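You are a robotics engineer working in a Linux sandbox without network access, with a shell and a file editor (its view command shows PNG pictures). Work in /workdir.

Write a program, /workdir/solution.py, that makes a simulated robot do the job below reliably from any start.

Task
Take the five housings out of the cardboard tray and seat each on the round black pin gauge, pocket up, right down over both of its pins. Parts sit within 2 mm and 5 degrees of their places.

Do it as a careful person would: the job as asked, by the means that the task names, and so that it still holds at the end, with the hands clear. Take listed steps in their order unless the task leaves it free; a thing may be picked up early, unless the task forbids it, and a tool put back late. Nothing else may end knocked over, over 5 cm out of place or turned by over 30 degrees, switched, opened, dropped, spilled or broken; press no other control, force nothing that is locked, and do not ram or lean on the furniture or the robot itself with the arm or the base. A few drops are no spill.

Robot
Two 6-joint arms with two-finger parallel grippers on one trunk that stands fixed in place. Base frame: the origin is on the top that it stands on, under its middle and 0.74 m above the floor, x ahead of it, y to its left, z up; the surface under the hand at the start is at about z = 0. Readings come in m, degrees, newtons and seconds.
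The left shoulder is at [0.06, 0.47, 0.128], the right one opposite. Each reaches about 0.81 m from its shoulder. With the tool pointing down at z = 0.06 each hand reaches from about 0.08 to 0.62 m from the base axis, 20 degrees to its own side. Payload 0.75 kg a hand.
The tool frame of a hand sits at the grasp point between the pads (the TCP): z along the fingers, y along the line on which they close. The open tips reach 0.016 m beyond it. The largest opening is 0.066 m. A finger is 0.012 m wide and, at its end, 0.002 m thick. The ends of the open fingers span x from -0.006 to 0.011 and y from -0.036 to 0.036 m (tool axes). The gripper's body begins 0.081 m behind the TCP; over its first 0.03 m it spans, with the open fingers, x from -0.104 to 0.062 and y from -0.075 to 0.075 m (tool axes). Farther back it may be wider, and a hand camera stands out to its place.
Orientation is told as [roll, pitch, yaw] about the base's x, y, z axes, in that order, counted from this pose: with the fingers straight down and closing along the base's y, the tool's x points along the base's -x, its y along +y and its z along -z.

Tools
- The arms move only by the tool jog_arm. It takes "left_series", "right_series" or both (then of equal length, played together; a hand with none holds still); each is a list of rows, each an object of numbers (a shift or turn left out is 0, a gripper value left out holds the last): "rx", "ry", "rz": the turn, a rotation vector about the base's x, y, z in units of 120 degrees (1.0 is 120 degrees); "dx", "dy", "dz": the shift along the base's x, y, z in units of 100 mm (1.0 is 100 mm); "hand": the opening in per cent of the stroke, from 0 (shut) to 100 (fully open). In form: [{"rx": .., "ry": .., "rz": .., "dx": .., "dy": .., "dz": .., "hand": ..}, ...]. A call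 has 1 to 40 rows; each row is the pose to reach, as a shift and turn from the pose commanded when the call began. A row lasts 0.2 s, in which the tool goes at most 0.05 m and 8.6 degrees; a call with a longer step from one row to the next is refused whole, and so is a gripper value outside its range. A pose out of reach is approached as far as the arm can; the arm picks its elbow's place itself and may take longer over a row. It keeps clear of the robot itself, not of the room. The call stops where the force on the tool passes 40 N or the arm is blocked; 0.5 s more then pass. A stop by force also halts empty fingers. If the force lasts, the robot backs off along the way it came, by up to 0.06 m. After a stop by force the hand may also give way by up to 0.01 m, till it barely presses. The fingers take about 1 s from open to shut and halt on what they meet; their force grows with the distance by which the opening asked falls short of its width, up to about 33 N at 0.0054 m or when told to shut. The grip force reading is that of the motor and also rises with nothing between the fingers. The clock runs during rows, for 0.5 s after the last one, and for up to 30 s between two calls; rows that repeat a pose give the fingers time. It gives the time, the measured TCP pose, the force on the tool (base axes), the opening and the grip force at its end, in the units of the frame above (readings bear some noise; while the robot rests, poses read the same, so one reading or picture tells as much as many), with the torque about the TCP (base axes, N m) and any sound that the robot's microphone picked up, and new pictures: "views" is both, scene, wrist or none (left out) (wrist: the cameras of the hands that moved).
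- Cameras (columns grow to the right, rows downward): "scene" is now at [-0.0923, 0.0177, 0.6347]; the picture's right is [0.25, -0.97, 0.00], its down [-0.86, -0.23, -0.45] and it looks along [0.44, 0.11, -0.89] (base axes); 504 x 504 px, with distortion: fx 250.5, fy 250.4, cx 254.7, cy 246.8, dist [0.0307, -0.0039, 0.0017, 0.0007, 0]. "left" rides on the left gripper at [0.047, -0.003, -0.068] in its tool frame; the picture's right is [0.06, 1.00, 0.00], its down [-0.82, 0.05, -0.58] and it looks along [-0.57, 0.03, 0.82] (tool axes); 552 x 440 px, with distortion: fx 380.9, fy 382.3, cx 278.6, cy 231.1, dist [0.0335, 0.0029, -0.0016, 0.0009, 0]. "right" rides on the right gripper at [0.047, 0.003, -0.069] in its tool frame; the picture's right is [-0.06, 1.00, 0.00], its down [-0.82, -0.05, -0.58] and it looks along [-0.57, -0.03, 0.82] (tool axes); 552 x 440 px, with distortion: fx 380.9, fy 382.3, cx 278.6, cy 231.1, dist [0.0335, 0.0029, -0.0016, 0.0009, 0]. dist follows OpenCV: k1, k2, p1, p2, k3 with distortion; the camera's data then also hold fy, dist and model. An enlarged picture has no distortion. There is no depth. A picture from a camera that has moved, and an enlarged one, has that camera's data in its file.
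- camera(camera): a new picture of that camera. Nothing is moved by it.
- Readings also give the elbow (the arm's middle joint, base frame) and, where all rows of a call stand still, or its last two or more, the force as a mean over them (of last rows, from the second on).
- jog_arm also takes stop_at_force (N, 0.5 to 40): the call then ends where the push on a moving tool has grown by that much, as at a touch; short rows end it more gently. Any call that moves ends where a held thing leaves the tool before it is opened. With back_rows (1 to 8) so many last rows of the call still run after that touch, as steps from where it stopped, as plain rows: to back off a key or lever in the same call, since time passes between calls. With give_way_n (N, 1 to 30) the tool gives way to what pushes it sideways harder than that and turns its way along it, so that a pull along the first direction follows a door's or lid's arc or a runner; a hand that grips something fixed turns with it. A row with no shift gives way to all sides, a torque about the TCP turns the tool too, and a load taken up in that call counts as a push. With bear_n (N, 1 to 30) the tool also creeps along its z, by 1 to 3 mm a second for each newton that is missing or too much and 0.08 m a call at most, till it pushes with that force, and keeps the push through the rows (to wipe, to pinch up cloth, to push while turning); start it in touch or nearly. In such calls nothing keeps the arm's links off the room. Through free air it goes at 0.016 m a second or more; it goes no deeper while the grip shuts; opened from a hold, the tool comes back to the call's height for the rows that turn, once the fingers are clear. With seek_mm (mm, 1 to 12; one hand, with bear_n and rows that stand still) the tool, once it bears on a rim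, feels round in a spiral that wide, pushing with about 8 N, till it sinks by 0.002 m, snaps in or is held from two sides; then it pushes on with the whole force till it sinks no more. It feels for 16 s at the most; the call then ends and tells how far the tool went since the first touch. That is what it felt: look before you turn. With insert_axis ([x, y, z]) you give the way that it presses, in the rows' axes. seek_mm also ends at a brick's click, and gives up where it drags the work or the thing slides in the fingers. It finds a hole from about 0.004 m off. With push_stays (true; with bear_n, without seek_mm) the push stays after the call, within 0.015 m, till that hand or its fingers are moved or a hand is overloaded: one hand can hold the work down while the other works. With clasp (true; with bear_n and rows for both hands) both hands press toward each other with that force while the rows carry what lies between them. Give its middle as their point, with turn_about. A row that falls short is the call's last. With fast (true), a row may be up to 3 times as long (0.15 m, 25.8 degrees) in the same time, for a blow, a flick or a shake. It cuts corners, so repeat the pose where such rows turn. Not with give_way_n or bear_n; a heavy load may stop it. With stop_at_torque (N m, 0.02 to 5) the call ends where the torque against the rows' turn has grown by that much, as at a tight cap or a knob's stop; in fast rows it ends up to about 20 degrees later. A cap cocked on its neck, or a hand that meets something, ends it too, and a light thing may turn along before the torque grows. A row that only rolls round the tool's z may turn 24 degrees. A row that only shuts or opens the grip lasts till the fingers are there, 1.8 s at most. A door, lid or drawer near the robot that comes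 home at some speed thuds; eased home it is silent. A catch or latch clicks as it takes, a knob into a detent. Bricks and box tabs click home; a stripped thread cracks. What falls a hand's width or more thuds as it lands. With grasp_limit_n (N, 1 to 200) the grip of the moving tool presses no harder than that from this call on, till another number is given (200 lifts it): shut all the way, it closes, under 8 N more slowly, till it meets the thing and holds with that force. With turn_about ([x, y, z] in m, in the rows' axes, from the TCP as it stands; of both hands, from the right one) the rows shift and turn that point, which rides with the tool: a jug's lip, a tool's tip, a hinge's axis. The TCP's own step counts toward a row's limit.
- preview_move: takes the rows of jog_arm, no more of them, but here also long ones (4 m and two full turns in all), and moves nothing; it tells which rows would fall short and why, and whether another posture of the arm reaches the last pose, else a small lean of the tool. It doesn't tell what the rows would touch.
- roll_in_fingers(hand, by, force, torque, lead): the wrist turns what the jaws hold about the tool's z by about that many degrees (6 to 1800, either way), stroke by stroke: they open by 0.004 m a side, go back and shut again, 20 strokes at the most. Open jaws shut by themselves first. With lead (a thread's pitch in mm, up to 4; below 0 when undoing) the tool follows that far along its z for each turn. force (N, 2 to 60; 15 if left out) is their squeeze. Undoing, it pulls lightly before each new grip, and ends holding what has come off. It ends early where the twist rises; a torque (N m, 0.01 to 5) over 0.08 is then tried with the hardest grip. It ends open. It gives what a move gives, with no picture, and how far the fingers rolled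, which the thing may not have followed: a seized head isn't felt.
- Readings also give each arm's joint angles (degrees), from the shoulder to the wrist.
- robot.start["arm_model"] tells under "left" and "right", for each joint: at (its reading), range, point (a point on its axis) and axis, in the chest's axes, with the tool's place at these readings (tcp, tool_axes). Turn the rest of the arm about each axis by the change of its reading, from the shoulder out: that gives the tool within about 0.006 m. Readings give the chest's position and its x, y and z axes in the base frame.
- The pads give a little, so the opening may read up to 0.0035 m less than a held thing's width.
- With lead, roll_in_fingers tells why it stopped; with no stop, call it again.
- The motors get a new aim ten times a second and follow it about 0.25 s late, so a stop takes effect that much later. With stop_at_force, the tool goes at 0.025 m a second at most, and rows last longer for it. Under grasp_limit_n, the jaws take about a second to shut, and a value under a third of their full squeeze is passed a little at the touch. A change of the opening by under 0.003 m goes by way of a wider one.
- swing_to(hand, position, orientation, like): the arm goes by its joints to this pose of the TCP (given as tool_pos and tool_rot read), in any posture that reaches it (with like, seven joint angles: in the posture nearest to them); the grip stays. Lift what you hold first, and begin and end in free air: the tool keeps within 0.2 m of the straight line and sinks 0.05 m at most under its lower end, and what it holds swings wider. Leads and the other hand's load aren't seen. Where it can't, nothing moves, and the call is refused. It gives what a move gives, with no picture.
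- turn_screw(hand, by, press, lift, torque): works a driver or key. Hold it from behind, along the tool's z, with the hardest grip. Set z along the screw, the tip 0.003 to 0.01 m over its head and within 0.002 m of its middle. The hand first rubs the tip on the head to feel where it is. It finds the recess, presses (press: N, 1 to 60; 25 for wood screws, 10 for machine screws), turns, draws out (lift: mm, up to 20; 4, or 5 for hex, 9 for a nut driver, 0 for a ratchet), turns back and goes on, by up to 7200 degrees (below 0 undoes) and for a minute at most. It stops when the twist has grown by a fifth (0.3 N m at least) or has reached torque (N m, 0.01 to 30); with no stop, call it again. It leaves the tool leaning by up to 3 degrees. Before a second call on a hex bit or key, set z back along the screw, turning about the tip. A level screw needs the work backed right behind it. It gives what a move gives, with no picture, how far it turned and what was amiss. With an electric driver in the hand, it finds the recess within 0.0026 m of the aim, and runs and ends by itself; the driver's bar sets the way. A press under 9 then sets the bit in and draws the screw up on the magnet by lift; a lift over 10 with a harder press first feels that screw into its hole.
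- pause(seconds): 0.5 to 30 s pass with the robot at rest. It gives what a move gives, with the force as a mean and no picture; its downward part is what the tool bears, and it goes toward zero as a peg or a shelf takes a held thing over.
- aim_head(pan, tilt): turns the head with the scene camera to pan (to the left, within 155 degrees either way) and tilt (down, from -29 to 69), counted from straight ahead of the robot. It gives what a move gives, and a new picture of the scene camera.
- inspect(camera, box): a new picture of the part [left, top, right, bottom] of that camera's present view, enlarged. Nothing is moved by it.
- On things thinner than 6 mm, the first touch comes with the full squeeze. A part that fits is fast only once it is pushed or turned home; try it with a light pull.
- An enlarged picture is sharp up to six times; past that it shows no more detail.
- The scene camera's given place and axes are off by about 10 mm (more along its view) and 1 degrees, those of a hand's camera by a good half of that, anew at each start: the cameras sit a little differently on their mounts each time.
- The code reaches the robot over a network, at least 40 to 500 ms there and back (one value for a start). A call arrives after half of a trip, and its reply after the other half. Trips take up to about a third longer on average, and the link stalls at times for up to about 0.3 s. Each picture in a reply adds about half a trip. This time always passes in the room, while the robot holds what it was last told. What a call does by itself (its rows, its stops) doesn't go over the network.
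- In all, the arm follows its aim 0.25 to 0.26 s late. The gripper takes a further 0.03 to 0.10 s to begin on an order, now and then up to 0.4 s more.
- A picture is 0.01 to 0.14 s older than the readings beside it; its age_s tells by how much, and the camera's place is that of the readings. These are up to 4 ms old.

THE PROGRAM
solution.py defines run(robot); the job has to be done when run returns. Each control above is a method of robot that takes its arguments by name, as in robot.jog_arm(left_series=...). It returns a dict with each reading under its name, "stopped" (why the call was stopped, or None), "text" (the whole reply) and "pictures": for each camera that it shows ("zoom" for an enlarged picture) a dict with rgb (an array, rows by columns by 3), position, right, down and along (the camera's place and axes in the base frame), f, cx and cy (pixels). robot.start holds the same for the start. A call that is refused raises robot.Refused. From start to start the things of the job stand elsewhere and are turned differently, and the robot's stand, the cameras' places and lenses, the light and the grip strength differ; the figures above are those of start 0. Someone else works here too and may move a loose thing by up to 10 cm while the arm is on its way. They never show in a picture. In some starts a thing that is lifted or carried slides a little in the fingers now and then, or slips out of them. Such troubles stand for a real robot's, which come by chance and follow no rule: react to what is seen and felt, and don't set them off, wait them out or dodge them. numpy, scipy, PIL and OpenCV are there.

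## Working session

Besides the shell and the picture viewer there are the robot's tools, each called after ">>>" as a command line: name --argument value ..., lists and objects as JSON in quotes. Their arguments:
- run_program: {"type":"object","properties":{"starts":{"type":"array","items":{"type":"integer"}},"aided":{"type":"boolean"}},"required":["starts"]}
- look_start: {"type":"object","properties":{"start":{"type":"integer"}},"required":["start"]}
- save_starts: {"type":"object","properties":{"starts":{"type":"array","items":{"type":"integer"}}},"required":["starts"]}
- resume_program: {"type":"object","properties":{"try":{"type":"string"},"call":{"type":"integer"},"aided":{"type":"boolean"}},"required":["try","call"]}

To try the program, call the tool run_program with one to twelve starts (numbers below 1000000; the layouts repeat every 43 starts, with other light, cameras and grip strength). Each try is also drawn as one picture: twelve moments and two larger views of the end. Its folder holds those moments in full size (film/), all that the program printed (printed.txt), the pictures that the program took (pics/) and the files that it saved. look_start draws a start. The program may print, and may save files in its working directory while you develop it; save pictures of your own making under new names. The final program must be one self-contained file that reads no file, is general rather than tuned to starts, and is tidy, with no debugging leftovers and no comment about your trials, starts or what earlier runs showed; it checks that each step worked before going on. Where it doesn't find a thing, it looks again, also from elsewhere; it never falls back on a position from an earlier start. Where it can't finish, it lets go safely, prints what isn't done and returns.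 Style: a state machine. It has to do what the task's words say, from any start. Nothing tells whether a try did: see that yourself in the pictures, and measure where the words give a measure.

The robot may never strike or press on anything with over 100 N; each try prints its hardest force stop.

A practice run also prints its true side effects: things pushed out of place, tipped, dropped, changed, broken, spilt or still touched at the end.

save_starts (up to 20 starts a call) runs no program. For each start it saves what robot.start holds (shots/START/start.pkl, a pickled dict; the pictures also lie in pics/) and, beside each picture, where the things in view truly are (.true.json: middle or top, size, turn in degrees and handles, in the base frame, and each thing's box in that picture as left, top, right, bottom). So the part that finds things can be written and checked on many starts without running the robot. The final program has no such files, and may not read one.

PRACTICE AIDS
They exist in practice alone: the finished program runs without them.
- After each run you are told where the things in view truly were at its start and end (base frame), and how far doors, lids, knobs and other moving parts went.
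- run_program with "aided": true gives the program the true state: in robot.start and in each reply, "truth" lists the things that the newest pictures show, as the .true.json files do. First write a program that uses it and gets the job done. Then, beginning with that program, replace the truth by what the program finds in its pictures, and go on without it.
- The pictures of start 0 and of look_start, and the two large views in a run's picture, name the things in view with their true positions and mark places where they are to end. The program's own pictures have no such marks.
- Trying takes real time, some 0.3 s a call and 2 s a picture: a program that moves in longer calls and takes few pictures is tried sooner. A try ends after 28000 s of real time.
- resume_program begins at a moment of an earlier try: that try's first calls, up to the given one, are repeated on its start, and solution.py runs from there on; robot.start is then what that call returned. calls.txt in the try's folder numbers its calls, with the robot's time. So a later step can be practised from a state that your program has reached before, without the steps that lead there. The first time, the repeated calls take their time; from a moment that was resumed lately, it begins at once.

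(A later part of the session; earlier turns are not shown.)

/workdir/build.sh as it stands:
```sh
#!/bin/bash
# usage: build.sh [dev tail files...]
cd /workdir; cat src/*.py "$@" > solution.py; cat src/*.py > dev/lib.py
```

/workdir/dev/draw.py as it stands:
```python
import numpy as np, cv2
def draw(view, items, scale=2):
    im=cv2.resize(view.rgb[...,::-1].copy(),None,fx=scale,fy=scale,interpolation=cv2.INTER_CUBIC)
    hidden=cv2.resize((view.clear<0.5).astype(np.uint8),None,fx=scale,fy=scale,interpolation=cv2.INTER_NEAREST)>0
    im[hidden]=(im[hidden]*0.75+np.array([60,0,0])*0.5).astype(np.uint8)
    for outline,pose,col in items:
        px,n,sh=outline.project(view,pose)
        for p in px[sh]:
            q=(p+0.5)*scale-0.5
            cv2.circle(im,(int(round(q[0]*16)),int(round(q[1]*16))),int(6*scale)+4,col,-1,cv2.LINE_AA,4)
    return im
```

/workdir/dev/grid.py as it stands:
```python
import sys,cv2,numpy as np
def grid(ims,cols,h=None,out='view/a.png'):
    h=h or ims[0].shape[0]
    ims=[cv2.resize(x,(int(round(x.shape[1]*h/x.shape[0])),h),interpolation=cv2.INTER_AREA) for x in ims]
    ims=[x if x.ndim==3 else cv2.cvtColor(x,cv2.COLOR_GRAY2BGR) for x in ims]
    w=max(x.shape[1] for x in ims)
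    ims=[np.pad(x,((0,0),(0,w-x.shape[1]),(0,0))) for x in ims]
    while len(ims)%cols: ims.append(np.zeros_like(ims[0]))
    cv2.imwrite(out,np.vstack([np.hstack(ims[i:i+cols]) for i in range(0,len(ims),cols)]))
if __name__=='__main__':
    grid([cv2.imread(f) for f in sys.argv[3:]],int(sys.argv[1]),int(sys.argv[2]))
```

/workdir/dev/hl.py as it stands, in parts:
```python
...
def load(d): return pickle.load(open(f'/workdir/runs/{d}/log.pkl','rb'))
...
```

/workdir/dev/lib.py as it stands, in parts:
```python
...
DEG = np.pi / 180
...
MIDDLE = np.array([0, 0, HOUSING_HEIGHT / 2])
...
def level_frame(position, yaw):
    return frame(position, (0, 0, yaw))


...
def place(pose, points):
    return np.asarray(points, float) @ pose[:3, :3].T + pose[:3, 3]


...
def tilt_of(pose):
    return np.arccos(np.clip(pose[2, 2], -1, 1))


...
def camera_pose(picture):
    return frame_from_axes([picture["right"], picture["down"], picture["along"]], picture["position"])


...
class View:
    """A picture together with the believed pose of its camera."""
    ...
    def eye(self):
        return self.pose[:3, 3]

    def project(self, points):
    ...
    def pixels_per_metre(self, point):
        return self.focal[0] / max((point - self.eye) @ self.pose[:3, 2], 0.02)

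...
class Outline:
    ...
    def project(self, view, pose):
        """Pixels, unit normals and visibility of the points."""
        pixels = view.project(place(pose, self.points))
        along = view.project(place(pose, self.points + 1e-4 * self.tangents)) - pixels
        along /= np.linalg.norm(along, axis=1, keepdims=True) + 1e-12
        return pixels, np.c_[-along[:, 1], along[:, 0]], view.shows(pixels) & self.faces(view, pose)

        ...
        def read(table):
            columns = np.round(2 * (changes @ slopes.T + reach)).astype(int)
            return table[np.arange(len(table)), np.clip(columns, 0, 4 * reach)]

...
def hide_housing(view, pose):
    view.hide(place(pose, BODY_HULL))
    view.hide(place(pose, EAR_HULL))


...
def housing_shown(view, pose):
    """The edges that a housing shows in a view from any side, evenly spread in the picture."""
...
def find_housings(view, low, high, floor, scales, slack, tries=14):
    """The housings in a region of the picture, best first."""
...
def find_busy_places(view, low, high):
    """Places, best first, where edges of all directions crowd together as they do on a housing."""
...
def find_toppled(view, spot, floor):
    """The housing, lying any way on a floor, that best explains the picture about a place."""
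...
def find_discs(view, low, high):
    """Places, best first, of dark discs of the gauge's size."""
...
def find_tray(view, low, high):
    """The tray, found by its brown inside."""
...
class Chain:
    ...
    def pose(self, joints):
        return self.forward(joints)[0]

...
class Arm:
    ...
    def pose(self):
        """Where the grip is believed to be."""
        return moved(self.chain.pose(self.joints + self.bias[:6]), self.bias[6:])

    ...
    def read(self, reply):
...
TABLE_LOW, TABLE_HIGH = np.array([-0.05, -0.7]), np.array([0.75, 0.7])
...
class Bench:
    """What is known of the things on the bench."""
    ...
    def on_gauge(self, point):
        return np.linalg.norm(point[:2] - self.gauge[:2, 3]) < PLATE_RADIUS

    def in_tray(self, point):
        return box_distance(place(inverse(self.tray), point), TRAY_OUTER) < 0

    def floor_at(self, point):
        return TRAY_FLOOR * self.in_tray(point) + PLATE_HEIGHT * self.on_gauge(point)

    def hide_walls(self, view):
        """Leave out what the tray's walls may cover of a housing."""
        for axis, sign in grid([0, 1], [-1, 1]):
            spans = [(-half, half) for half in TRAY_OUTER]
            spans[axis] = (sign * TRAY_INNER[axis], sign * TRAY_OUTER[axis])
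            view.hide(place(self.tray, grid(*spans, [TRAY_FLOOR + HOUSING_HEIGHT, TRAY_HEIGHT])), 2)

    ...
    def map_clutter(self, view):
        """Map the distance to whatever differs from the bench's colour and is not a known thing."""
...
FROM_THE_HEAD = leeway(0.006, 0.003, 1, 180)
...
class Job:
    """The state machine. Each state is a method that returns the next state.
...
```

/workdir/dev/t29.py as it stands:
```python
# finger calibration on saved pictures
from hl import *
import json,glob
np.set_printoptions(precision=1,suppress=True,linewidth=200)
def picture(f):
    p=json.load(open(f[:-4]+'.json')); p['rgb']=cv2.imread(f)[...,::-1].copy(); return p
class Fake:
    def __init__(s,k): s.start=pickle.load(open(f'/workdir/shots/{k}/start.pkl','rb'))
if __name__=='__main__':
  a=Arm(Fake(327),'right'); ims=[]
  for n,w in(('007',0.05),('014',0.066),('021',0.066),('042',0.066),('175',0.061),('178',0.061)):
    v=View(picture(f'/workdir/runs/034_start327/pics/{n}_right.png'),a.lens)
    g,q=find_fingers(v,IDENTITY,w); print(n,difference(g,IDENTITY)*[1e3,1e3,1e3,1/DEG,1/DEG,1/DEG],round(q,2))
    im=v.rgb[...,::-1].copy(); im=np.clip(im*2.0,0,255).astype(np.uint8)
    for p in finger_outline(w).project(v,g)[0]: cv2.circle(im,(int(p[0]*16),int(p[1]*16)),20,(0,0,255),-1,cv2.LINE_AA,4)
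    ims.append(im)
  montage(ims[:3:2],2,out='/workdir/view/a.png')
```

```bash
cd /workdir/dev && cat hl.py | head -40; cat > t36.py <<'EOF'
from t29 import *
D='/workdir/runs/042_start357/pics/'
T=np.array([0.141,-0.206,0.021]); ims=[]
p=picture(D+'162_zoom.png'); v=View(p,camera_pose(p))
for sp in find_busy_places(v,T[:2]-0.13,T[:2]+0.13)[:5]: print('busy',sp*1e3)
s=find_toppled(v,T,0); print(s.quality,place(s.pose,MIDDLE)*1e3,tilt_of(s.pose)/DEG)
EOF
python t36.py; ls ../runs/042_start357/pics | head -20 | tr '\n' ' '; ls ../shots | tr '\n' ' '
```

```text
# helpers for logged hand views
import sys,pickle; sys.path.insert(0,'/workdir/dev')
from lib import *
from draw import draw
from grid import grid as montage
def pic(p): return p if p['rgb'].ndim==3 else dict(p,rgb=cv2.imdecode(p['rgb'],1))
def load(d): return pickle.load(open(f'/workdir/runs/{d}/log.pkl','rb'))
def handview(log,n):
    name,k,r=log[n-1]; side=k['camera']; p=pic(r['pictures'][side])
    return View(p,camera_pose(p)),r,side
busy [ 133.  -172.    25.3]
busy [ 145.  -206.    25.3]
busy [211.  -90.   25.3]
busy [ 259.  -259.    25.3]
busy [ 234.  -217.    25.3]
0.5099236738289995 [ 140.3 -202.4   24.7] 88.04677857616822
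000_left.json 000_left.png 000_right.json 000_right.png 000_scene.json 000_scene.png 003_left.json 003_left.png 007_right.json 007_right.png 008_scene.json 008_scene.png 009_scene.json 009_scene.png 010_zoom.json 010_zoom.png 014_right.json 014_right.png 016_scene.json 016_scene.png 0 1 10 1000 1001 1002 1003 1004 1005 1006 1007 1008 1009 1010 1011 1012 1013 1014 1015 1016 1017 1018 1019 1020 1021 1022 1023 1024 1025 1026 1027 1028 1029 1030 1031 1032 1033 1034 1035 1036 1037 1038 1039 1040 1041 1042 1043 1044 1045 1046 1047 1048 1049 1050 1051 1052 1053 1054 1055 1056 1057 1058 1059 1060 1061 1062 1063 1064 1065 1066 1067 1068 1069 1070 1071 1072 1073 1074 1075 1076 1077 1078 1079 11 12 13 14 15 16 17 18 19 2 20 21 22 23 24 25 26 27 28 29 3 30 31 32 327 33 332 34 35 36 37 38 39 4 40 41 42 5 6 7 8 9 
```

```bash
cd /workdir/dev && cat ../src/c_arm.py | sed -n '/^class Arm/,$p' | head -90; grep -n "toppled" *.py -l | tr '\n' ' '; cat draw.py; cat tail_topple.py; du -sh ../runs; ls ../runs | wc -l
```

```text
class Arm:
    """One arm with its gripper and hand camera.

    Friction leaves each joint behind its aim, so the aim leads by a learnt amount: a sag, plus
    a drag in the way of travel. At the shoulder, both grow as the arm stretches out. The readings
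    also differ from the true pose; that bias, in the joints and as a shift, is corrected whenever
    the hand camera sees a thing whose pose is known.
    """

    MIDDLE_REACH = 0.36
    SAG_PER_METRE, DRAG_PER_METRE = np.radians([0, -3.4, 0, 0, 0, 0]), np.radians([0, 1.85, 0, 0, 0, 0])
    BIAS_SPREAD = np.r_[np.radians([1, 1, 1, 3, 3, 3]), 0.015, 0.015, 0.005]
    SCATTER = 0.09 * DEG
    WEIGHTS = np.array([1, 1, 0.5, 0.04, 0.04, 0.04])

    def __init__(self, robot, side):
        self.robot, self.side = robot, side
        self.chain = Chain(robot.start, side)
        self.sag = np.radians([0, -1.0, -0.4, 0, 0.05, 0])
        self.drag = np.radians([0.15, 0.92, 0.42, 0.15, 0.2, 0.17])
        self.bias = np.zeros(9)
        self.aim = None
        self.parking = level_frame(self.chain.shoulder * (1, 0.94, 0) + (0.24, 0, 0.2), 0) @ POINTING_DOWN
        self.read(robot.start)
        self.lens = inverse(self.pose) @ camera_pose(robot.start["pictures"][side])
        self.calibrated = False

    @property
    def pose(self):
        """Where the grip is believed to be."""
        return moved(self.chain.pose(self.joints + self.bias[:6]), self.bias[6:])

    def joints_for(self, goal, near=None):
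        seed = None if near is None else near + self.bias[:6]
        return self.chain.solve(self.chain.drawn_in(moved(goal, -self.bias[6:])), seed) - self.bias[:6]

    def read(self, reply):
        joints = np.radians(reply[f"{self.side}_joint angles"])[JOINTS]
        pose, jacobian = self.chain.forward(joints)
        tool = (pose @ TOOL_IN_GRIP)[:3, 3]
        slopes = jacobian[:3] + np.cross(jacobian[3:].T, tool - pose[:3, 3]).T
        gap = np.array(reply[f"{self.side}_tool_pos"]) - tool
        self.joints = joints + slopes.T @ np.linalg.solve(slopes @ slopes.T + 0.01 * np.eye(3), gap)
        self.opening = reply[f"{self.side}_gripper_width"]
        self.fell_short = any("out of reach" in key for key in reply)
        if reply["stopped"] or self.fell_short:
            self.aim = None
            raise Trouble(f"the {self.side} arm stopped: {reply['stopped'] or 'a pose is out of its reach'}")

    def swing(self, joints):
        """Go by the joints, after which the aim is known exactly."""
        tool = self.chain.pose(joints) @ TOOL_IN_GRIP
        angles = Rotation.from_matrix((tool @ POINTING_DOWN)[:3, :3]).as_euler("xyz", degrees=True)
        like = np.degrees(np.insert(joints, 2, 0))
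        self.aim = None
        self.read(self.robot.swing_to(hand=self.side, position=tool[:3, 3].tolist(), orientation=angles.tolist(),
                                      like=like.tolist()))
        self.aim = joints

    def jog(self, changes):
        """Send shifts and turns of the tool as rows."""
        rows = np.array(changes) / np.repeat([0.1, 120 * DEG], 3)
        rows = [dict(zip(("dx", "dy", "dz", "rx", "ry", "rz"), row)) for row in rows.tolist()]
        self.aim = None
        self.read(self.robot.jog_arm(**{f"{self.side}_series": rows}))

    def play(self, aims):
        """Send aims for the joints as rows."""
        steps = []
        for before, after in zip([self.aim] + aims, aims):
            change = difference(self.chain.pose(after), self.chain.pose(before))
            count = int(max(np.linalg.norm(change[:3]) / 0.04, np.linalg.norm(change[3:]) / (7.5 * DEG))) + 1
            steps += list(np.linspace(before, after, count + 1)[1:])
        for first in range(0, len(steps), 40):
            part, origin = steps[first:first + 40], self.chain.pose(self.aim) @ TOOL_IN_GRIP
            self.jog([difference(self.chain.pose(aim) @ TOOL_IN_GRIP, origin) for aim in part])
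            self.aim = part[-1]

    def aim_for(self, joints, way=0):
        """The aim that brings the joints to these readings as they go this way, or that lets them rest there."""
        stretch = np.linalg.norm(self.chain.reach(self.chain.pose(joints))[0][:2]) - self.MIDDLE_REACH
        return joints + self.sag + stretch * self.SAG_PER_METRE + way * (self.drag + stretch * self.DRAG_PER_METRE)

    def follow(self, path, learn):
        """Lead the joints along a path of readings, then leave them without a pull."""
        path = np.vstack([self.joints, path])
        ways = np.clip(np.diff(path, axis=0) / (0.02 * DEG), -1, 1)
        aims = [self.aim_for(joints, way) for joints, way in zip(path, [ways[0], *ways])]
        self.play(aims + [aims[-1]] * 3 + [self.aim_for(path[-1])])
        if learn:
e1.py e4.py final_49b4eca3.py final_ddfd9143.py final_f0c09d7f.py lib.py lib_before.py t19.py t21.py t36.py t5.py t6.py tail_dev.py tail_drop.py tail_drop2.py tail_perch.py tail_topple.py top.py import numpy as np, cv2
def draw(view, items, scale=2):
    im=cv2.resize(view.rgb[...,::-1].copy(),None,fx=scale,fy=scale,interpolation=cv2.INTER_CUBIC)
    hidden=cv2.resize((view.clear<0.5).astype(np.uint8),None,fx=scale,fy=scale,interpolation=cv2.INTER_NEAREST)>0
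    im[hidden]=(im[hidden]*0.75+np.array([60,0,0])*0.5).astype(np.uint8)
    for outline,pose,col in items:
        px,n,sh=outline.project(view,pose)
        for p in px[sh]:
            q=(p+0.5)*scale-0.5
            cv2.circle(im,(int(round(q[0]*16)),int(round(q[1]*16))),int(6*scale)+4,col,-1,cv2.LINE_AA,4)
    return im

_choose = Job.choose
def _fits(b, arm, grasp, pose, ignore, margin):
    grip = pose @ grasp.grip; body = place(grip, grasp.body); fingers = place(grip, grasp.fingers); floor = b.floor_at(pose[:3, 3])
    if body[:, 2].min() < floor + 0.012 or fingers[:, 2].min() < floor + 0.0008: return False
    for g in (grip, raised(grip, 0.085), grip @ frame((0, 0, -0.085))):
        tw, bend, roll = arm.chain.wrist_angles(g); way = arm.chain.reach(g)[0]
        if not (abs(tw) < 1.1 and 0.35 < bend < 2.12 and abs(roll) < 2.8 and 0.15 < np.linalg.norm(way) < arm.chain.upper + arm.chain.fore - 0.02 and arm.chain.elbow_room(g) > 0): return False
    return b.clearance(np.vstack([fingers, body]), place(pose, MIDDLE), ignore).min() > margin
def _plan_mischief(job, rng, kind):
    b = job.bench; b.map_clutter(job.head.wide)
    for trial in range(20000):
        housing = b.loose[rng.integers(len(b.loose))]; arm = job.arms[rng.integers(2)]
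        lean = rng.choice([-1, 1]) * rng.uniform(30, 58) * DEG
        if kind != 'edge': housing = next(p for p in b.loose if toppled(p)); lean *= 2
        grasp = Grasp(rng.uniform(0, 360) * DEG, lean)
        if not grasp.spares_ear() or not _fits(b, arm, grasp, housing, housing, 0.004): continue
        tilt = (87 if kind == 'edge' else 140) * DEG
        laid = frame(MIDDLE, -np.sign(lean) * tilt * grasp.grip[:3, 1]) @ frame(-MIDDLE); laid = raised(laid, -lowest(laid))
        if unrest(laid) > 0.03: continue
        for _ in range(100):
            u = rng.uniform(0, 0.7); c = housing[:3, 3] * (1 - u) + b.gauge[:3, 3] * u + np.r_[rng.normal(0, 0.05, 2), 0]
            goal = level_frame((*c[:2], b.floor_at(c)), rng.uniform(0, 7)) @ laid
            if b.on_gauge(c) or b.clearance(place(goal, np.vstack([BODY_HULL, EAR_HULL])) * (1, 1, 0), c, housing).min() < (0.03 if kind == 'edge' and KINDS == ['edge', 'upside'] else 0.004): continue
            
            if _fits(b, arm, grasp, goal, housing, 0.005): return Move(arm, housing, grasp, goal)
    raise SystemExit('no mischief found')
def choose(self):
    stage = _S.setdefault('stage', 0)
    if stage == 1 and not any(toppled(p) for p in self.bench.loose) and len(KINDS) > 1: stage = _S['stage'] = 0; _S['salt'] = _S.get('salt', 0) + 1
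    _S['mis'] = stage < len(KINDS)
    if self.patience < 45 or _S.get('salt', 0) > 3: print('gave up'); return self.finish
    if _S['mis']:
        rng = np.random.default_rng(int(abs(self.bench.gauge[0, 3]) * 1e7) % 100000 + _S.get('salt', 0))
        self.move = m = _plan_mischief(self, rng, KINDS[stage])
        _say('MISCHIEF', KINDS[stage], m.arm.side, _f(m.housing), round(m.grasp.angle / DEG), round(m.grasp.lean / DEG), '->', _f(m.goal))
        return self.approach
    if not any(toppled(p) or tilt_of(p) > 0.1 for p in self.bench.loose) and len(self.bench.housings()) == 5 and not GO_ON:
        _say('ALL FLAT'); print('all flat'); return self.finish
    return _choose(self)
Job.choose = choose
_sd = Job.set_down
def set_down(self):
    if _S.pop('mis', 0): _S['stage'] += 1
    return _sd(self)
Job.set_down = set_down
_sh2 = Job.sight_held
def sight_held(self):
    if _S.get('mis') and self.move.grasp.holds_at(self.move.arm.opening): return None
    return _sh2(self)
Job.sight_held = sight_held
KINDS, GO_ON = ['edge', 'upside'], False
4.9G	../runs
241
```

```bash
cd /workdir/dev && cat > t37.py <<'EOF'
from t29 import *
from multiprocessing import Pool
D='/workdir/runs/042_start357/pics/'
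T=np.array([0.141,-0.206,0.025])
def field(rgb,faint,chroma,blur=1.0):
    s=np.log(cv2.GaussianBlur(rgb.astype(np.float32),(0,0),blur)+15)
    m=s.mean(2,keepdims=True); s=m+chroma*(s-m)
    g=cv2.Sobel(s,cv2.CV_32F,1,0)/8+1j*cv2.Sobel(s,cv2.CV_32F,0,1)/8
    d=(g**2).sum(2); d/=np.abs(d)+faint**2
    return np.dstack([d.real,d.imag]).astype(np.float32)
VAR=[(0.03,1),(0.015,1),(0.03,3),(0.02,2)]
def one(n):
    p=picture(D+n+'.png'); out=[]
    for faint,ch in VAR:
        v=View(p,camera_pose(p)); v.field=field(v.rgb,faint,ch)
        if 'right' in n:
            for side in(-1,1): pass
        sp=min(find_busy_places(v,T[:2]-0.06,T[:2]+0.06) or [T],key=lambda s:np.linalg.norm(s-T))
        s=find_toppled(v,sp,0)
        im=draw(v,[(housing_shown(v,s.pose),s.pose,(0,0,255))],2); c=(v.project(place(s.pose,MIDDLE))*2).astype(int)
        im=np.pad(im,((300,300),(300,300),(0,0))); h=int(0.05*v.pixels_per_metre(T)*2); im=im[c[1]+300-h:c[1]+300+h,c[0]+300-h:c[0]+300+h]
        out.append((s.quality,tilt_of(s.pose)/DEG,im))
    return out
if __name__=='__main__':
    N=['162_zoom','166_right','172_right']
    R=Pool(2).map(one,N)
    for n,r in zip(N,R): print(n,[(round(q,2),round(t)) for q,t,_ in r])
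    montage([x[2] for r in R for x in r],4,300,out='/workdir/view/a.png')
EOF
time python t37.py
```

```text
162_zoom [(np.float64(0.56), 91), (np.float64(0.59), 90), (np.float64(0.62), 91), (np.float64(0.62), 91)]
166_right [(np.float64(0.53), 102), (np.float64(0.52), 81), (np.float64(0.6), 82), (np.float64(0.58), 82)]
172_right [(np.float64(0.45), 88), (np.float64(0.53), 93), (np.float64(0.54), 92), (np.float64(0.57), 93)]
real	0m51.078s
user	1m34.202s
sys	0m1.587s
```

View /workdir/view/a.png

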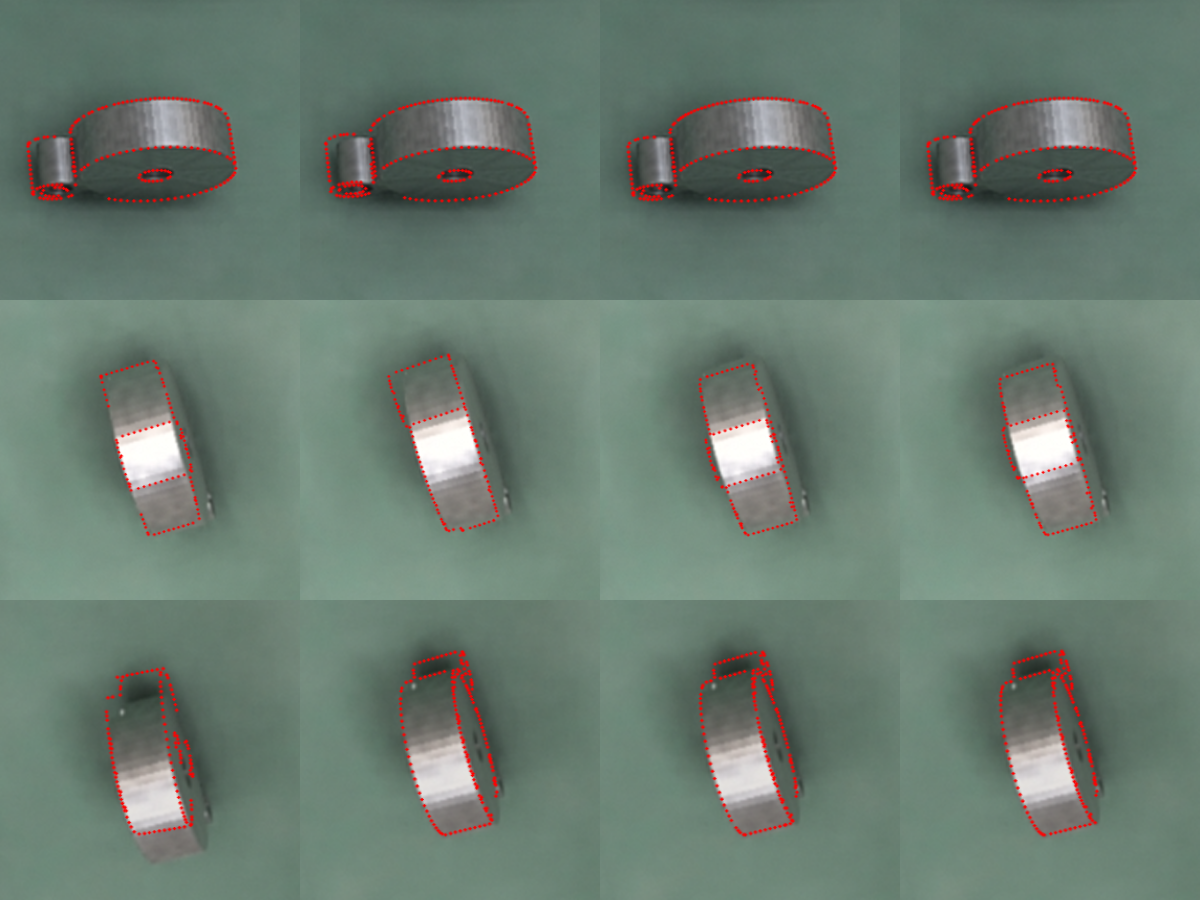

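```bash
cd /workdir && cat dev/tail_resume.py; sed -n 1,200p dev/tail_dev.py | cut -c1-200 | head -70; cat > dev/tail_357.py <<'EOF'

CLEAR_FIT = 0.48
_i0 = Job.__init__
def _init(self, robot):
    _i0(self, robot); self.left_at = np.array([0.141, -0.206, 0.02])
Job.__init__ = _init
_ch0 = Job.choose
def choose(self):
    if len(self.bench.loose) == 5: print('all flat'); return self.finish
    if self.patience < 60: return self.finish
    return _ch0(self)
Job.choose = choose
_sv0 = Job.survey
def survey(self):
    self.accounted = 5
    return _sv0(self)
Job.survey = survey
EOF
./build.sh dev/tail_357.py dev/tail_dev.py
```

```text
RES = {'53': ('017_start53', 210), '65': ('017_start65', 280)}
def run(robot):
    name, call = RES[WHICH]
    start, oldlog = pickle.load(open(f'/workdir/runs/{name}/log.pkl', 'rb'))
    last = [v for v in pickle.load(open(f'/workdir/runs/{name}/views.pkl', 'rb')) if v['n'] <= call][-1]
    rec = Rec(robot); rec.start = start
    job = Job(rec); _S['job'] = job; t = time.process_time()
    now = rec.pause(seconds=0.5)
    for arm in job.arms: arm.read(now)
    lg = job.locate_gauge
    def locate_gauge():
        r = lg(); b = job.bench
        for p in last['placed'].values():
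            k = min(range(5), key=lambda k: spacing(b.station(k), p)); b.placed[k] = b.station(k)
        job.accounted = 5; job.left_at = oldlog[call - 1][2][last['side'] + '_tool_pos'] * np.ones(3)
        b.loose = last['loose']
        return r
    job.locate_gauge = locate_gauge
    try: job.run()
    finally:
        _say('END cpu', round(time.process_time() - t), 'patience', job.patience, 'placed', len(job.bench.placed), 't', _S['r']['t'])
        pickle.dump((start, rec.log), open('log.pkl', 'wb')); pickle.dump(_views, open('views.pkl', 'wb'))

import pickle, time, os, traceback
_D = open('diag.txt', 'w'); _S = {'n': 0, 'view': None, 'img': None, 'k': 0, 'truth': None, 'tt': -1}
os.makedirs('ov', exist_ok=True)
def _say(*a):
    print(f"[{_S['n']}]", *a, file=_D, flush=True)
def _f(p): return f"({p[0,3]*1e3:.1f},{p[1,3]*1e3:.1f},{p[2,3]*1e3:.1f} y{yaw_of(p)/DEG:.1f} t{tilt_of(p)/DEG:.1f})"
def _d(a, b): return str((difference(a, b) * [1e3, 1e3, 1e3, 1/DEG, 1/DEG, 1/DEG]).round(1).tolist()).replace(' ', '')
def _truth():
    return ' '.join(f"{x['name'].split()[-1][:4]}({x['centre'][0]*1e3:.0f},{x['centre'][1]*1e3:.0f},{x['centre'][2]*1e3:.0f} y{x.get('yaw')} t{x.get('tilt')})" for x in _S['truth'] or [] if 'hous' in 
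class Rec:
    def __init__(s, robot): s._r = robot; s.start = robot.start; s.Refused = robot.Refused; s.log = []
    def __getattr__(s, name):
        def call(**k):
            _S['n'] += 1
            r = getattr(s._r, name)(**k)
            light = dict(r)
            if light.get('pictures'):
                light['pictures'] = {c: dict(p, rgb=cv2.imencode('.png', p['rgb'])[1]) for c, p in r['pictures'].items()}
            s.log.append((name, k, light)); _S['last'] = r
            if 'left_contact_force' in r: _S['r'] = r
            if r.get('truth'): _S['truth'] = r['truth']
            if r.get('stopped'): _say('STOPPED', r['stopped'])
            return r
        return call
def _draw(outline, pose, col):
    v = _S['view']
    if outline is HOUSING and place(inverse(pose), v.eye)[2] < 0.55 * np.linalg.norm(place(inverse(pose), v.eye)): outline = housing_shown(v, pose)
    if _S['img'] is None:
        _S['img'] = v.rgb[..., ::-1].copy()
    px, n, sh = outline.project(v, pose)
    for p in px[sh]: cv2.circle(_S['img'], (int(p[0]*16), int(p[1]*16)), 12, col, -1, cv2.LINE_AA, 4)
    cv2.imwrite(f"ov/{_S['k']:04d}.jpg", _S['img'])
_views = []
_look = Arm.look
def look(self):
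    v = _look(self); _S.update(view=v, img=None, k=_S['n'])
    j = _S['job']; b = j.bench
    _views.append(dict(n=_S['n'], side=self.side, pose=v.pose.copy(), grip=self.pose, opening=self.opening, held=None if j.held is None else j.held.copy(), gauge=b.gauge, tray=b.tray, placed=dict(b.pl
    cv2.imwrite(f"ov/{_S['k']:04d}.jpg", v.rgb[..., ::-1]); return v
Arm.look = look
_correct = Arm.correct
def correct(self, seen, actual):
    g = actual is _S['job'].bench.gauge; o = GAUGE if g else HOUSING; v = _S['view']
    _draw(o, seen, (0, 255, 0))
    q = max(_S.pop('gq')) if g else _S['seen'].quality if toppled(seen) else HOUSING.quality(v, seen, 0.17)
    d = _d(seen, actual); _correct(self, seen, actual)
    j = _S['job']; extra = ''
    if g and j.held is not None and j.move: extra = 'held-goal ' + _d(self.pose @ j.held, j.move.goal)
    elif not g and j.move: extra = 'grip-goal ' + _d(self.pose, j.move.housing @ j.move.grasp.grip)
    _say('   ', 'gauge' if g else 'housing', f'q{q:.2f}', 'off', d, extra, 'F', str(_S['r'][self.side + '_contact_force']).replace(' ', ''))
Arm.correct = correct
_mh = measure_housing
def measure_housing(view, pose, slack):
    r = _mh(view, pose, slack); _S['seen'] = r
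    if _S.get('state') == 'survey' and slack is AT_REST: _say('    station', f'q{r.quality:.2f}', _d(r.pose, pose))
    elif slack is AFTER_A_SLIDE or slack is WHEN_TOPPLED or (r.quality < GOOD_FIT and slack[5] < 3): _say('    weak/wide', f'q{r.quality:.2f}', _d(r.pose, pose))
    return r
_mg = measure_gauge
def measure_gauge(view, pose, stations, slack):
    r = _mg(view, pose, stations, slack); _S.setdefault('gq', []).append(r.quality)
    if slack is OFF_COURSE: _say('    gauge-wide', np.round(_S['gq'], 2).tolist())
    return r
_fh = find_housings
def find_housings(view, *a, **k):
    r = _fh(view, *a, **k)
    if view is _S['view']:
        for s in r: _draw(HOUSING, s.pose, (255, 255, 0))
        _say('    found', [f'{_f(s.pose)} q{s.quality:.2f}' for s in r])
    return r
```

>>> resume_program --try "042_start357" --call 117

```text
start 357: the program crashed; ended at 207 s after 0 calls; force stops 0; side effects: none; picture: runs/043_start357/film.png
truly, at the start (base frame, m): deburred housing middle [0.251, 0.293, 0.012], turned 116.0 degrees; deburred housing middle [0.334, 0.196, 0.012], turned -74.0 degrees; deburred housing middle [0.224, 0.075, 0.012], turned -112.0 degrees; deburred housing middle [0.354, 0.062, 0.012], turned -41.0 degrees; deburred housing middle [0.238, -0.032, 0.012], turned 96.0 degrees; gauging leaflet middle [0.559, -0.128, 0.133], turned -94.0 degrees; tagged cardboard tray middle [0.267, 0.139, 0.026], turned 10.0 degrees
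truly, at the end (base frame, m): deburred housing middle [0.251, 0.293, 0.012], turned 116.0 degrees; deburred housing middle [0.334, 0.196, 0.012], turned -74.0 degrees; deburred housing middle [0.224, 0.075, 0.012], turned -112.0 degrees; deburred housing middle [0.354, 0.062, 0.012], turned -41.0 degrees; deburred housing middle [0.141, -0.206, 0.021], turned 88.0 degrees; tagged cardboard tray middle [0.267, 0.139, 0.026], turned 10.0 degrees; gauging leaflet middle [0.559, -0.128, 0.133], turned -94.0 degrees
Traceback (most recent call last):
  File "solution.py", line 2044, in run
    rec = Rec(robot); job = Job(rec); _S['job'] = job; t = time.process_time()
                            ~~~^^^^^
  File "solution.py", line 1912, in _init
    _i0(self, robot); self.left_at = np.array([0.141, -0.206, 0.02])
    ~~~^^^^^^^^^^^^^
  File "solution.py", line 1434, in __init__
    self.arms = [Arm(robot, side) for side in ("left", "right")]
                 ~~~^^^^^^^^^^^^^
  File "solution.py", line 864, in __init__
    self.lens = inverse(self.pose) @ camera_pose(robot.start["pictures"][side])
                                                 ~~~~~~~~~~~~~~~~~~~~~~~^^^^^^
KeyError: 'left'
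```

>>> save_starts --starts '[357]'

```text
shots/357: start.pkl, pics/000_scene.true.json, pics/000_right.true.json, pics/000_left.true.json
```

```bash
cd /workdir && python - <<'EOF'
s=open('dev/tail_357.py').read()
s=s.replace("    _i0(self, robot); self.left_at = np.array([0.141, -0.206, 0.02])\n","""    robot.start = pickle.load(open('/workdir/shots/357/start.pkl', 'rb'))
    _i0(self, robot); self.left_at = np.array([0.141, -0.206, 0.02])
    now = robot.pause(seconds=0.5)
    for arm in self.arms: arm.read(now)
""")
open('dev/tail_357.py','w').write(s)
EOF
./build.sh dev/tail_357.py dev/tail_dev.py
```

```text
(no output)
```

>>> resume_program --try "042_start357" --call 117

```text
start 357: the program ran to its end; ended at 298 s after 64 calls; force stops 0; side effects: none; picture: runs/045_start357/film.png
truly, at the start (base frame, m): deburred housing middle [0.251, 0.293, 0.012], turned 116.0 degrees; deburred housing middle [0.334, 0.196, 0.012], turned -74.0 degrees; deburred housing middle [0.224, 0.075, 0.012], turned -112.0 degrees; deburred housing middle [0.354, 0.062, 0.012], turned -41.0 degrees; deburred housing middle [0.238, -0.032, 0.012], turned 96.0 degrees; gauging leaflet middle [0.559, -0.128, 0.133], turned -94.0 degrees; tagged cardboard tray middle [0.267, 0.139, 0.026], turned 10.0 degrees
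truly, at the end (base frame, m): deburred housing middle [0.251, 0.293, 0.012], turned 116.0 degrees; deburred housing middle [0.334, 0.196, 0.012], turned -74.0 degrees; deburred housing middle [0.224, 0.075, 0.012], turned -112.0 degrees; deburred housing middle [0.354, 0.062, 0.012], turned -41.0 degrees; deburred housing middle [0.147, -0.168, 0.009], turned 47.0 degrees; tagged cardboard tray middle [0.267, 0.139, 0.026], turned 10.0 degrees; gauging leaflet middle [0.559, -0.128, 0.133], turned -94.0 degrees
all flat
Not done: 5 of the 5 housings not seated.
```

```bash
cd /workdir && cut -c1-190 runs/045_start357/diag.txt | tail -32; python dev/grid.py 4 300 $(ls runs/045_start357/ov/*.jpg | tail -8)
```

```text
[1] prepare t=208
[7] locate_gauge t=214
[10] meet_gauge t=216
[13]     gauge-wide [-0.0, 0.9]
[13]     gauge q0.90 off [-10.8,-8.5,1.3,-2.4,-1.7,4.0]  F [2.5,2.1,0.2]
[13] survey t=222
[33]    loose (228.0,85.5,3.0 y-112.0 t0.0) (256.0,287.7,3.0 y115.9 t0.0) (331.7,205.6,3.0 y-73.9 t0.0) (347.4,70.5,3.0 y-41.2 t0.0) strays placed []
[33] seek t=226
[34]     toppled? [ 0.133 -0.175  0.025] (132.2,-206.5,25.5 y55.7 t89.9) q0.57 n [ 1.   -0.04  0.  ] x [ 0.03  0.85 -0.53]
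[34] choose t=226
[34]    move right (132.3,-206.6,25.2 y55.7 t89.9) diam 300 -90 merit 10.9 -> (134.7,-168.6,16.1 y45.0 t40.0) None
[34] approach t=226
[36]     toppled? [ 0.138 -0.213  0.025] (128.2,-207.0,25.2 y56.5 t90.4) q0.58 n [ 1.   -0.04 -0.01] x [ 0.03  0.85 -0.52]
[36]     weak/wide q0.58 [-4.1,-0.4,-0.1,0.7,0.4,-0.1]
[36] take t=243
[47]     weak/wide q0.48 [1.3,-0.3,-1.3,-7.5,-0.5,-0.9]
[47]     weak/wide q0.50 [1.4,-0.5,-1.6,-7.5,-0.3,-0.8]
[47]     held q0.50 CHANGE [-1.4,-0.4,1.6,7.5,-0.5,0.9] vs plan [-0.8,-0.4,1.5,7.5,-0.2,1.0] w 0.0499 z 23.4
[47] carry t=265
[49]     weak/wide q0.66 [-0.5,0.1,0.5,9.7,0.4,0.8]
[49]     held q0.66 CHANGE [0.5,0.1,-0.5,-9.7,0.7,-0.9] vs plan [-0.3,-0.3,1.1,-2.1,0.6,-0.0] w 0.0499 z 87.4
[51]     weak/wide q0.60 [0.0,-0.1,-0.0,0.3,-0.1,0.5]
[51]     held q0.62  vs plan [-0.4,-0.4,1.1,-2.5,0.6,-0.1] w 0.0499 z 75.9
[51] set_down t=273
[58] survey t=287
[64]    loose (227.9,85.5,3.0 y-112.1 t0.0) (331.7,205.5,3.0 y-73.9 t0.0) (255.9,287.6,3.0 y115.8 t0.0) (347.4,70.5,3.0 y-41.2 t0.0) (141.8,-168.3,0.0 y46.9 t0.0) strays placed []
[64] choose t=297
[64] finish t=297
[64] END cpu 15 patience 89 placed 0 t 296.9
```

View /workdir/view/a.png

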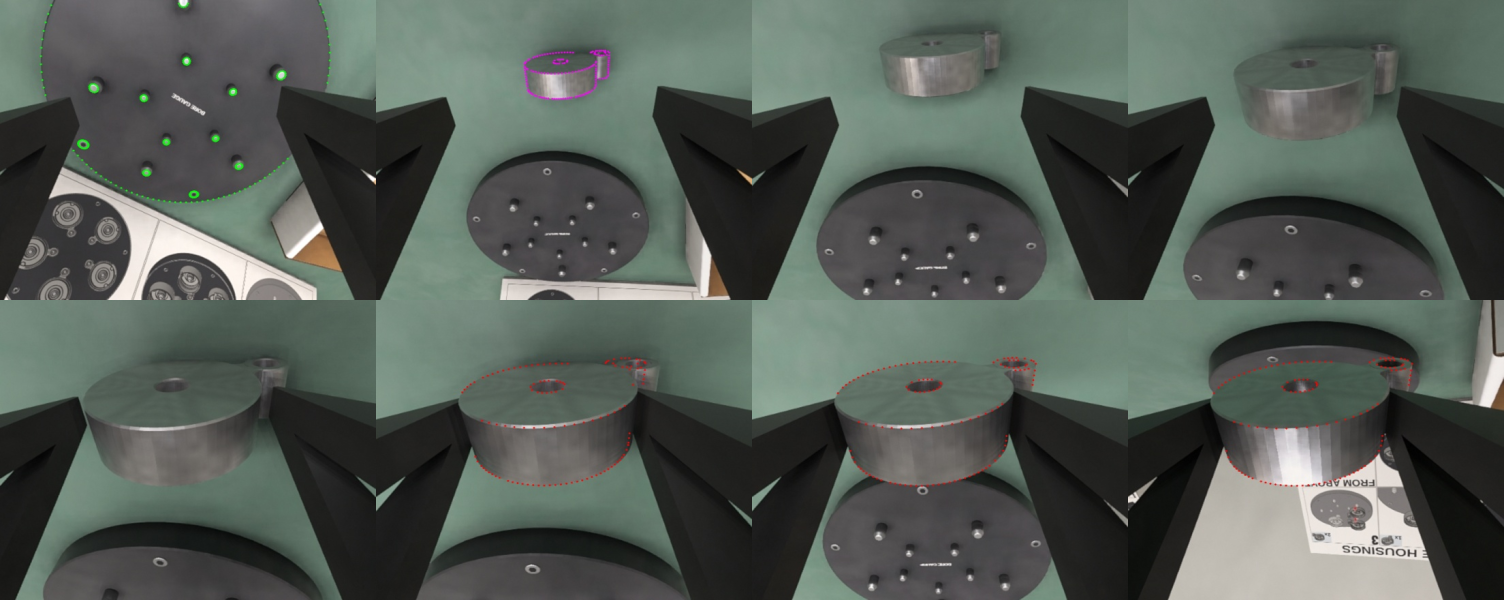

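```bash
cd /workdir/dev && cat > t38.py <<'EOF'
from t29 import *
import re
from multiprocessing import Pool
def setup(f,gauge_xy=None):
    p=picture(f); v=View(p,camera_pose(p)); b=Bench([np.array([0.06,0.47,0.128]),np.array([0.06,-0.47,0.128])])
    d=find_discs(v,TABLE_LOW,TABLE_HIGH); d=[x for x in d if x[0]<0.42]
    b.gauge=level_frame(d[0],0); b.tray=find_tray(v,TABLE_LOW,TABLE_HIGH).pose
    return v,b
def blobs(f):
    v,b=setup(f); b.map_clutter(v)
    lab,n=ndimage.label(b.clutter<0.012)
    out=[]
    for k in range(1,n+1):
        c=np.argwhere(lab==k); ext=np.ptp(c,axis=0).max()*5
        if ext<130: out.append((tuple((c.mean(0)*5+TABLE_LOW*1e3).round().astype(int).tolist()),int(ext),int(((lab==k)&(b.clutter<0)).sum())))
    return out,np.uint8(b.clutter<0)*255
if __name__=='__main__':
    F=sorted(glob.glob('/workdir/runs/042_start357/pics/*_scene.png'),key=lambda f:int(f.split('/')[-1].split('_')[0]))[3:]
    F=F[:5]+F[-9::2]
    for d in sorted(glob.glob('/workdir/runs/04[012]_*')):
        g=sorted(glob.glob(d+'/pics/*_scene.png')); F+=[g[3]] if len(g)>4 else []
    R=Pool(2).map(blobs,F)
    for f,(o,_) in zip(F,R):
        if o or '357' in f: print(f.split('/')[3][9:],f.split('/')[-1][:4],o)
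    print(len(F)); montage([r[1][::-1,::-1].copy() for r in R[:16]],4,200,out='/workdir/view/a.png')
EOF
time python t38.py
```

```text
357 016_ []
357 052_ [((145, -245), 75, 86)]
357 088_ [((158, -314), 75, 87)]
357 143_ []
357 219_ [((160, -215), 50, 23)]
357 506_ [((160, -215), 50, 23)]
357 626_ [((728, -524), 50, 26), ((732, -638), 45, 18)]
357 700_ [((726, -527), 60, 43)]
357 773_ [((720, -625), 40, 13), ((727, -525), 55, 40)]
357 846_ [((160, -218), 45, 18), ((728, -531), 55, 37)]
1000 017_ [((75, -20), 60, 33)]
1001 016_ [((156, 142), 75, 95)]
1016 016_ [((569, -677), 80, 77)]
1017 017_ [((88, 80), 75, 94)]
1065 017_ [((588, -674), 115, 78)]
1073 016_ [((583, -683), 60, 37)]
1075 016_ [((547, 669), 125, 147)]
327 016_ [((609, -671), 125, 106)]
340 016_ [((562, -683), 65, 40)]
341 016_ [((569, -682), 85, 40)]
342 016_ [((579, -670), 100, 62)]
344 016_ [((566, -669), 125, 120)]
346 017_ [((556, 678), 65, 44), ((612, -670), 125, 90)]
349 016_ [((601, -679), 100, 67)]
350 016_ [((176, 160), 75, 94)]
351 016_ [((560, -669), 110, 81)]
356 016_ [((141, 167), 75, 99), ((565, -661), 50, 24), ((629, -685), 50, 26)]
357 016_ []
46
real	0m7.183s
user	0m12.770s
sys	0m0.443s
```

View /workdir/view/a.png

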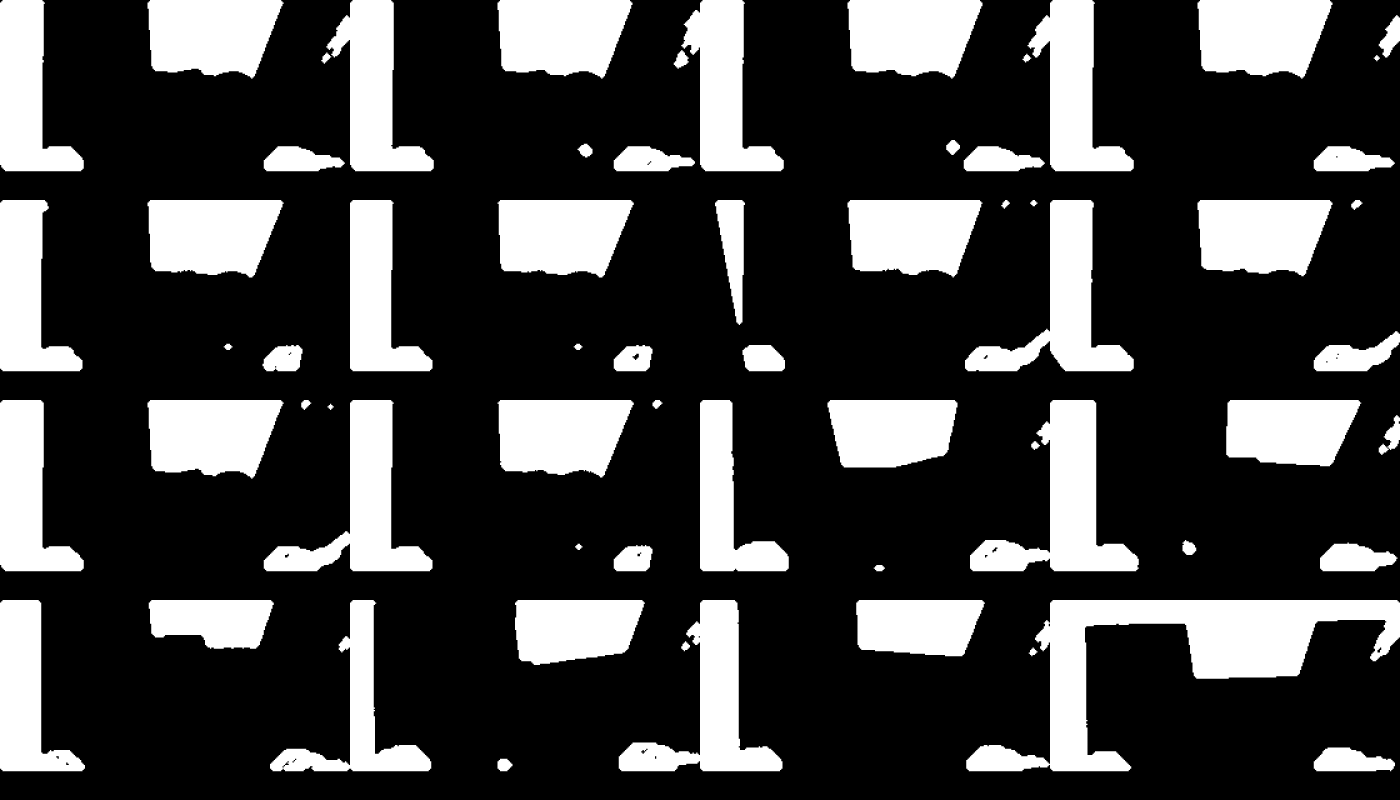

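```bash
cd /workdir/dev && cat > t39.py <<'EOF'
from t38 import *
def one(d):
    files=sorted(glob.glob(d+'/pics/*.png'),key=lambda f:int(f.split('/')[-1].split('_')[0]))
    sc=[i for i,f in enumerate(files) if 'scene' in f]; i=sc[min(6,len(sc)-2)]
    v,b=setup(files[i]); out=[]
    for f in files[i+1:i+3]:
        if 'zoom' not in f: break
        p=picture(f); z=View(p,camera_pose(p)); b.hide_walls(z)
        ray=z.pose[:3,:3]@np.r_[(z.size/2-z.centre)/z.focal,1]; c=z.eye-ray*z.eye[2]/ray[2]
        for s in find_housings(z,c[:2]-0.16,c[:2]+0.16,0.006,[0.98,1,1.02],FROM_THE_HEAD): hide_housing(z,s.pose)
        for sp in find_busy_places(z,c[:2]-0.13,c[:2]+0.13)[:2]:
            s=find_toppled(z,sp,b.floor_at(sp)); m=place(s.pose,MIDDLE)
            im=draw(z,[(housing_shown(z,s.pose),s.pose,(0,0,255))],1)
            out.append((s.quality,'gauge' if b.on_gauge(m) else 'tray' if b.in_tray(m) else 'else',im))
    return out
if __name__=='__main__':
    R=[x for r in Pool(2).map(one,sorted(glob.glob('/workdir/runs/04[12]_*')),1) for x in r]
    for k in('gauge','tray','else'): print(k,[round(float(q),2) for q in sorted([x[0] for x in R if x[1]==k],reverse=True)])
    R.sort(key=lambda x:-x[0]); montage([x[2] for x in R[:8]],4,330,out='/workdir/view/a.png')
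EOF
time python t39.py
```

```text
gauge [0.45, 0.44, 0.43, 0.31, 0.3, 0.29, 0.29, 0.28, 0.28, 0.28, 0.27, 0.27, 0.26, 0.26, 0.26, 0.26, 0.26, 0.26, 0.25, 0.25, 0.25, 0.25, 0.25, 0.25, 0.25, 0.25, 0.24, 0.24, 0.24, 0.24, 0.24, 0.23, 0.23, 0.23, 0.23, 0.23, 0.23, 0.23, 0.22, 0.22, 0.22, 0.22, 0.22, 0.21, 0.21, 0.21, 0.21, 0.2, 0.2]
tray [0.55, 0.55, 0.49, 0.49, 0.48, 0.46, 0.45, 0.44, 0.44, 0.44, 0.43, 0.42, 0.42, 0.4, 0.4, 0.38, 0.37, 0.36, 0.35, 0.31, 0.29]
else [0.6, 0.58, 0.56, 0.56, 0.46, 0.45, 0.44, 0.42, 0.41, 0.41, 0.4, 0.4, 0.4, 0.39, 0.39, 0.39, 0.39, 0.39, 0.38, 0.37, 0.37, 0.37, 0.37, 0.36, 0.35, 0.26]
real	7m8.825s
user	13m37.565s
sys	0m25.407s
```

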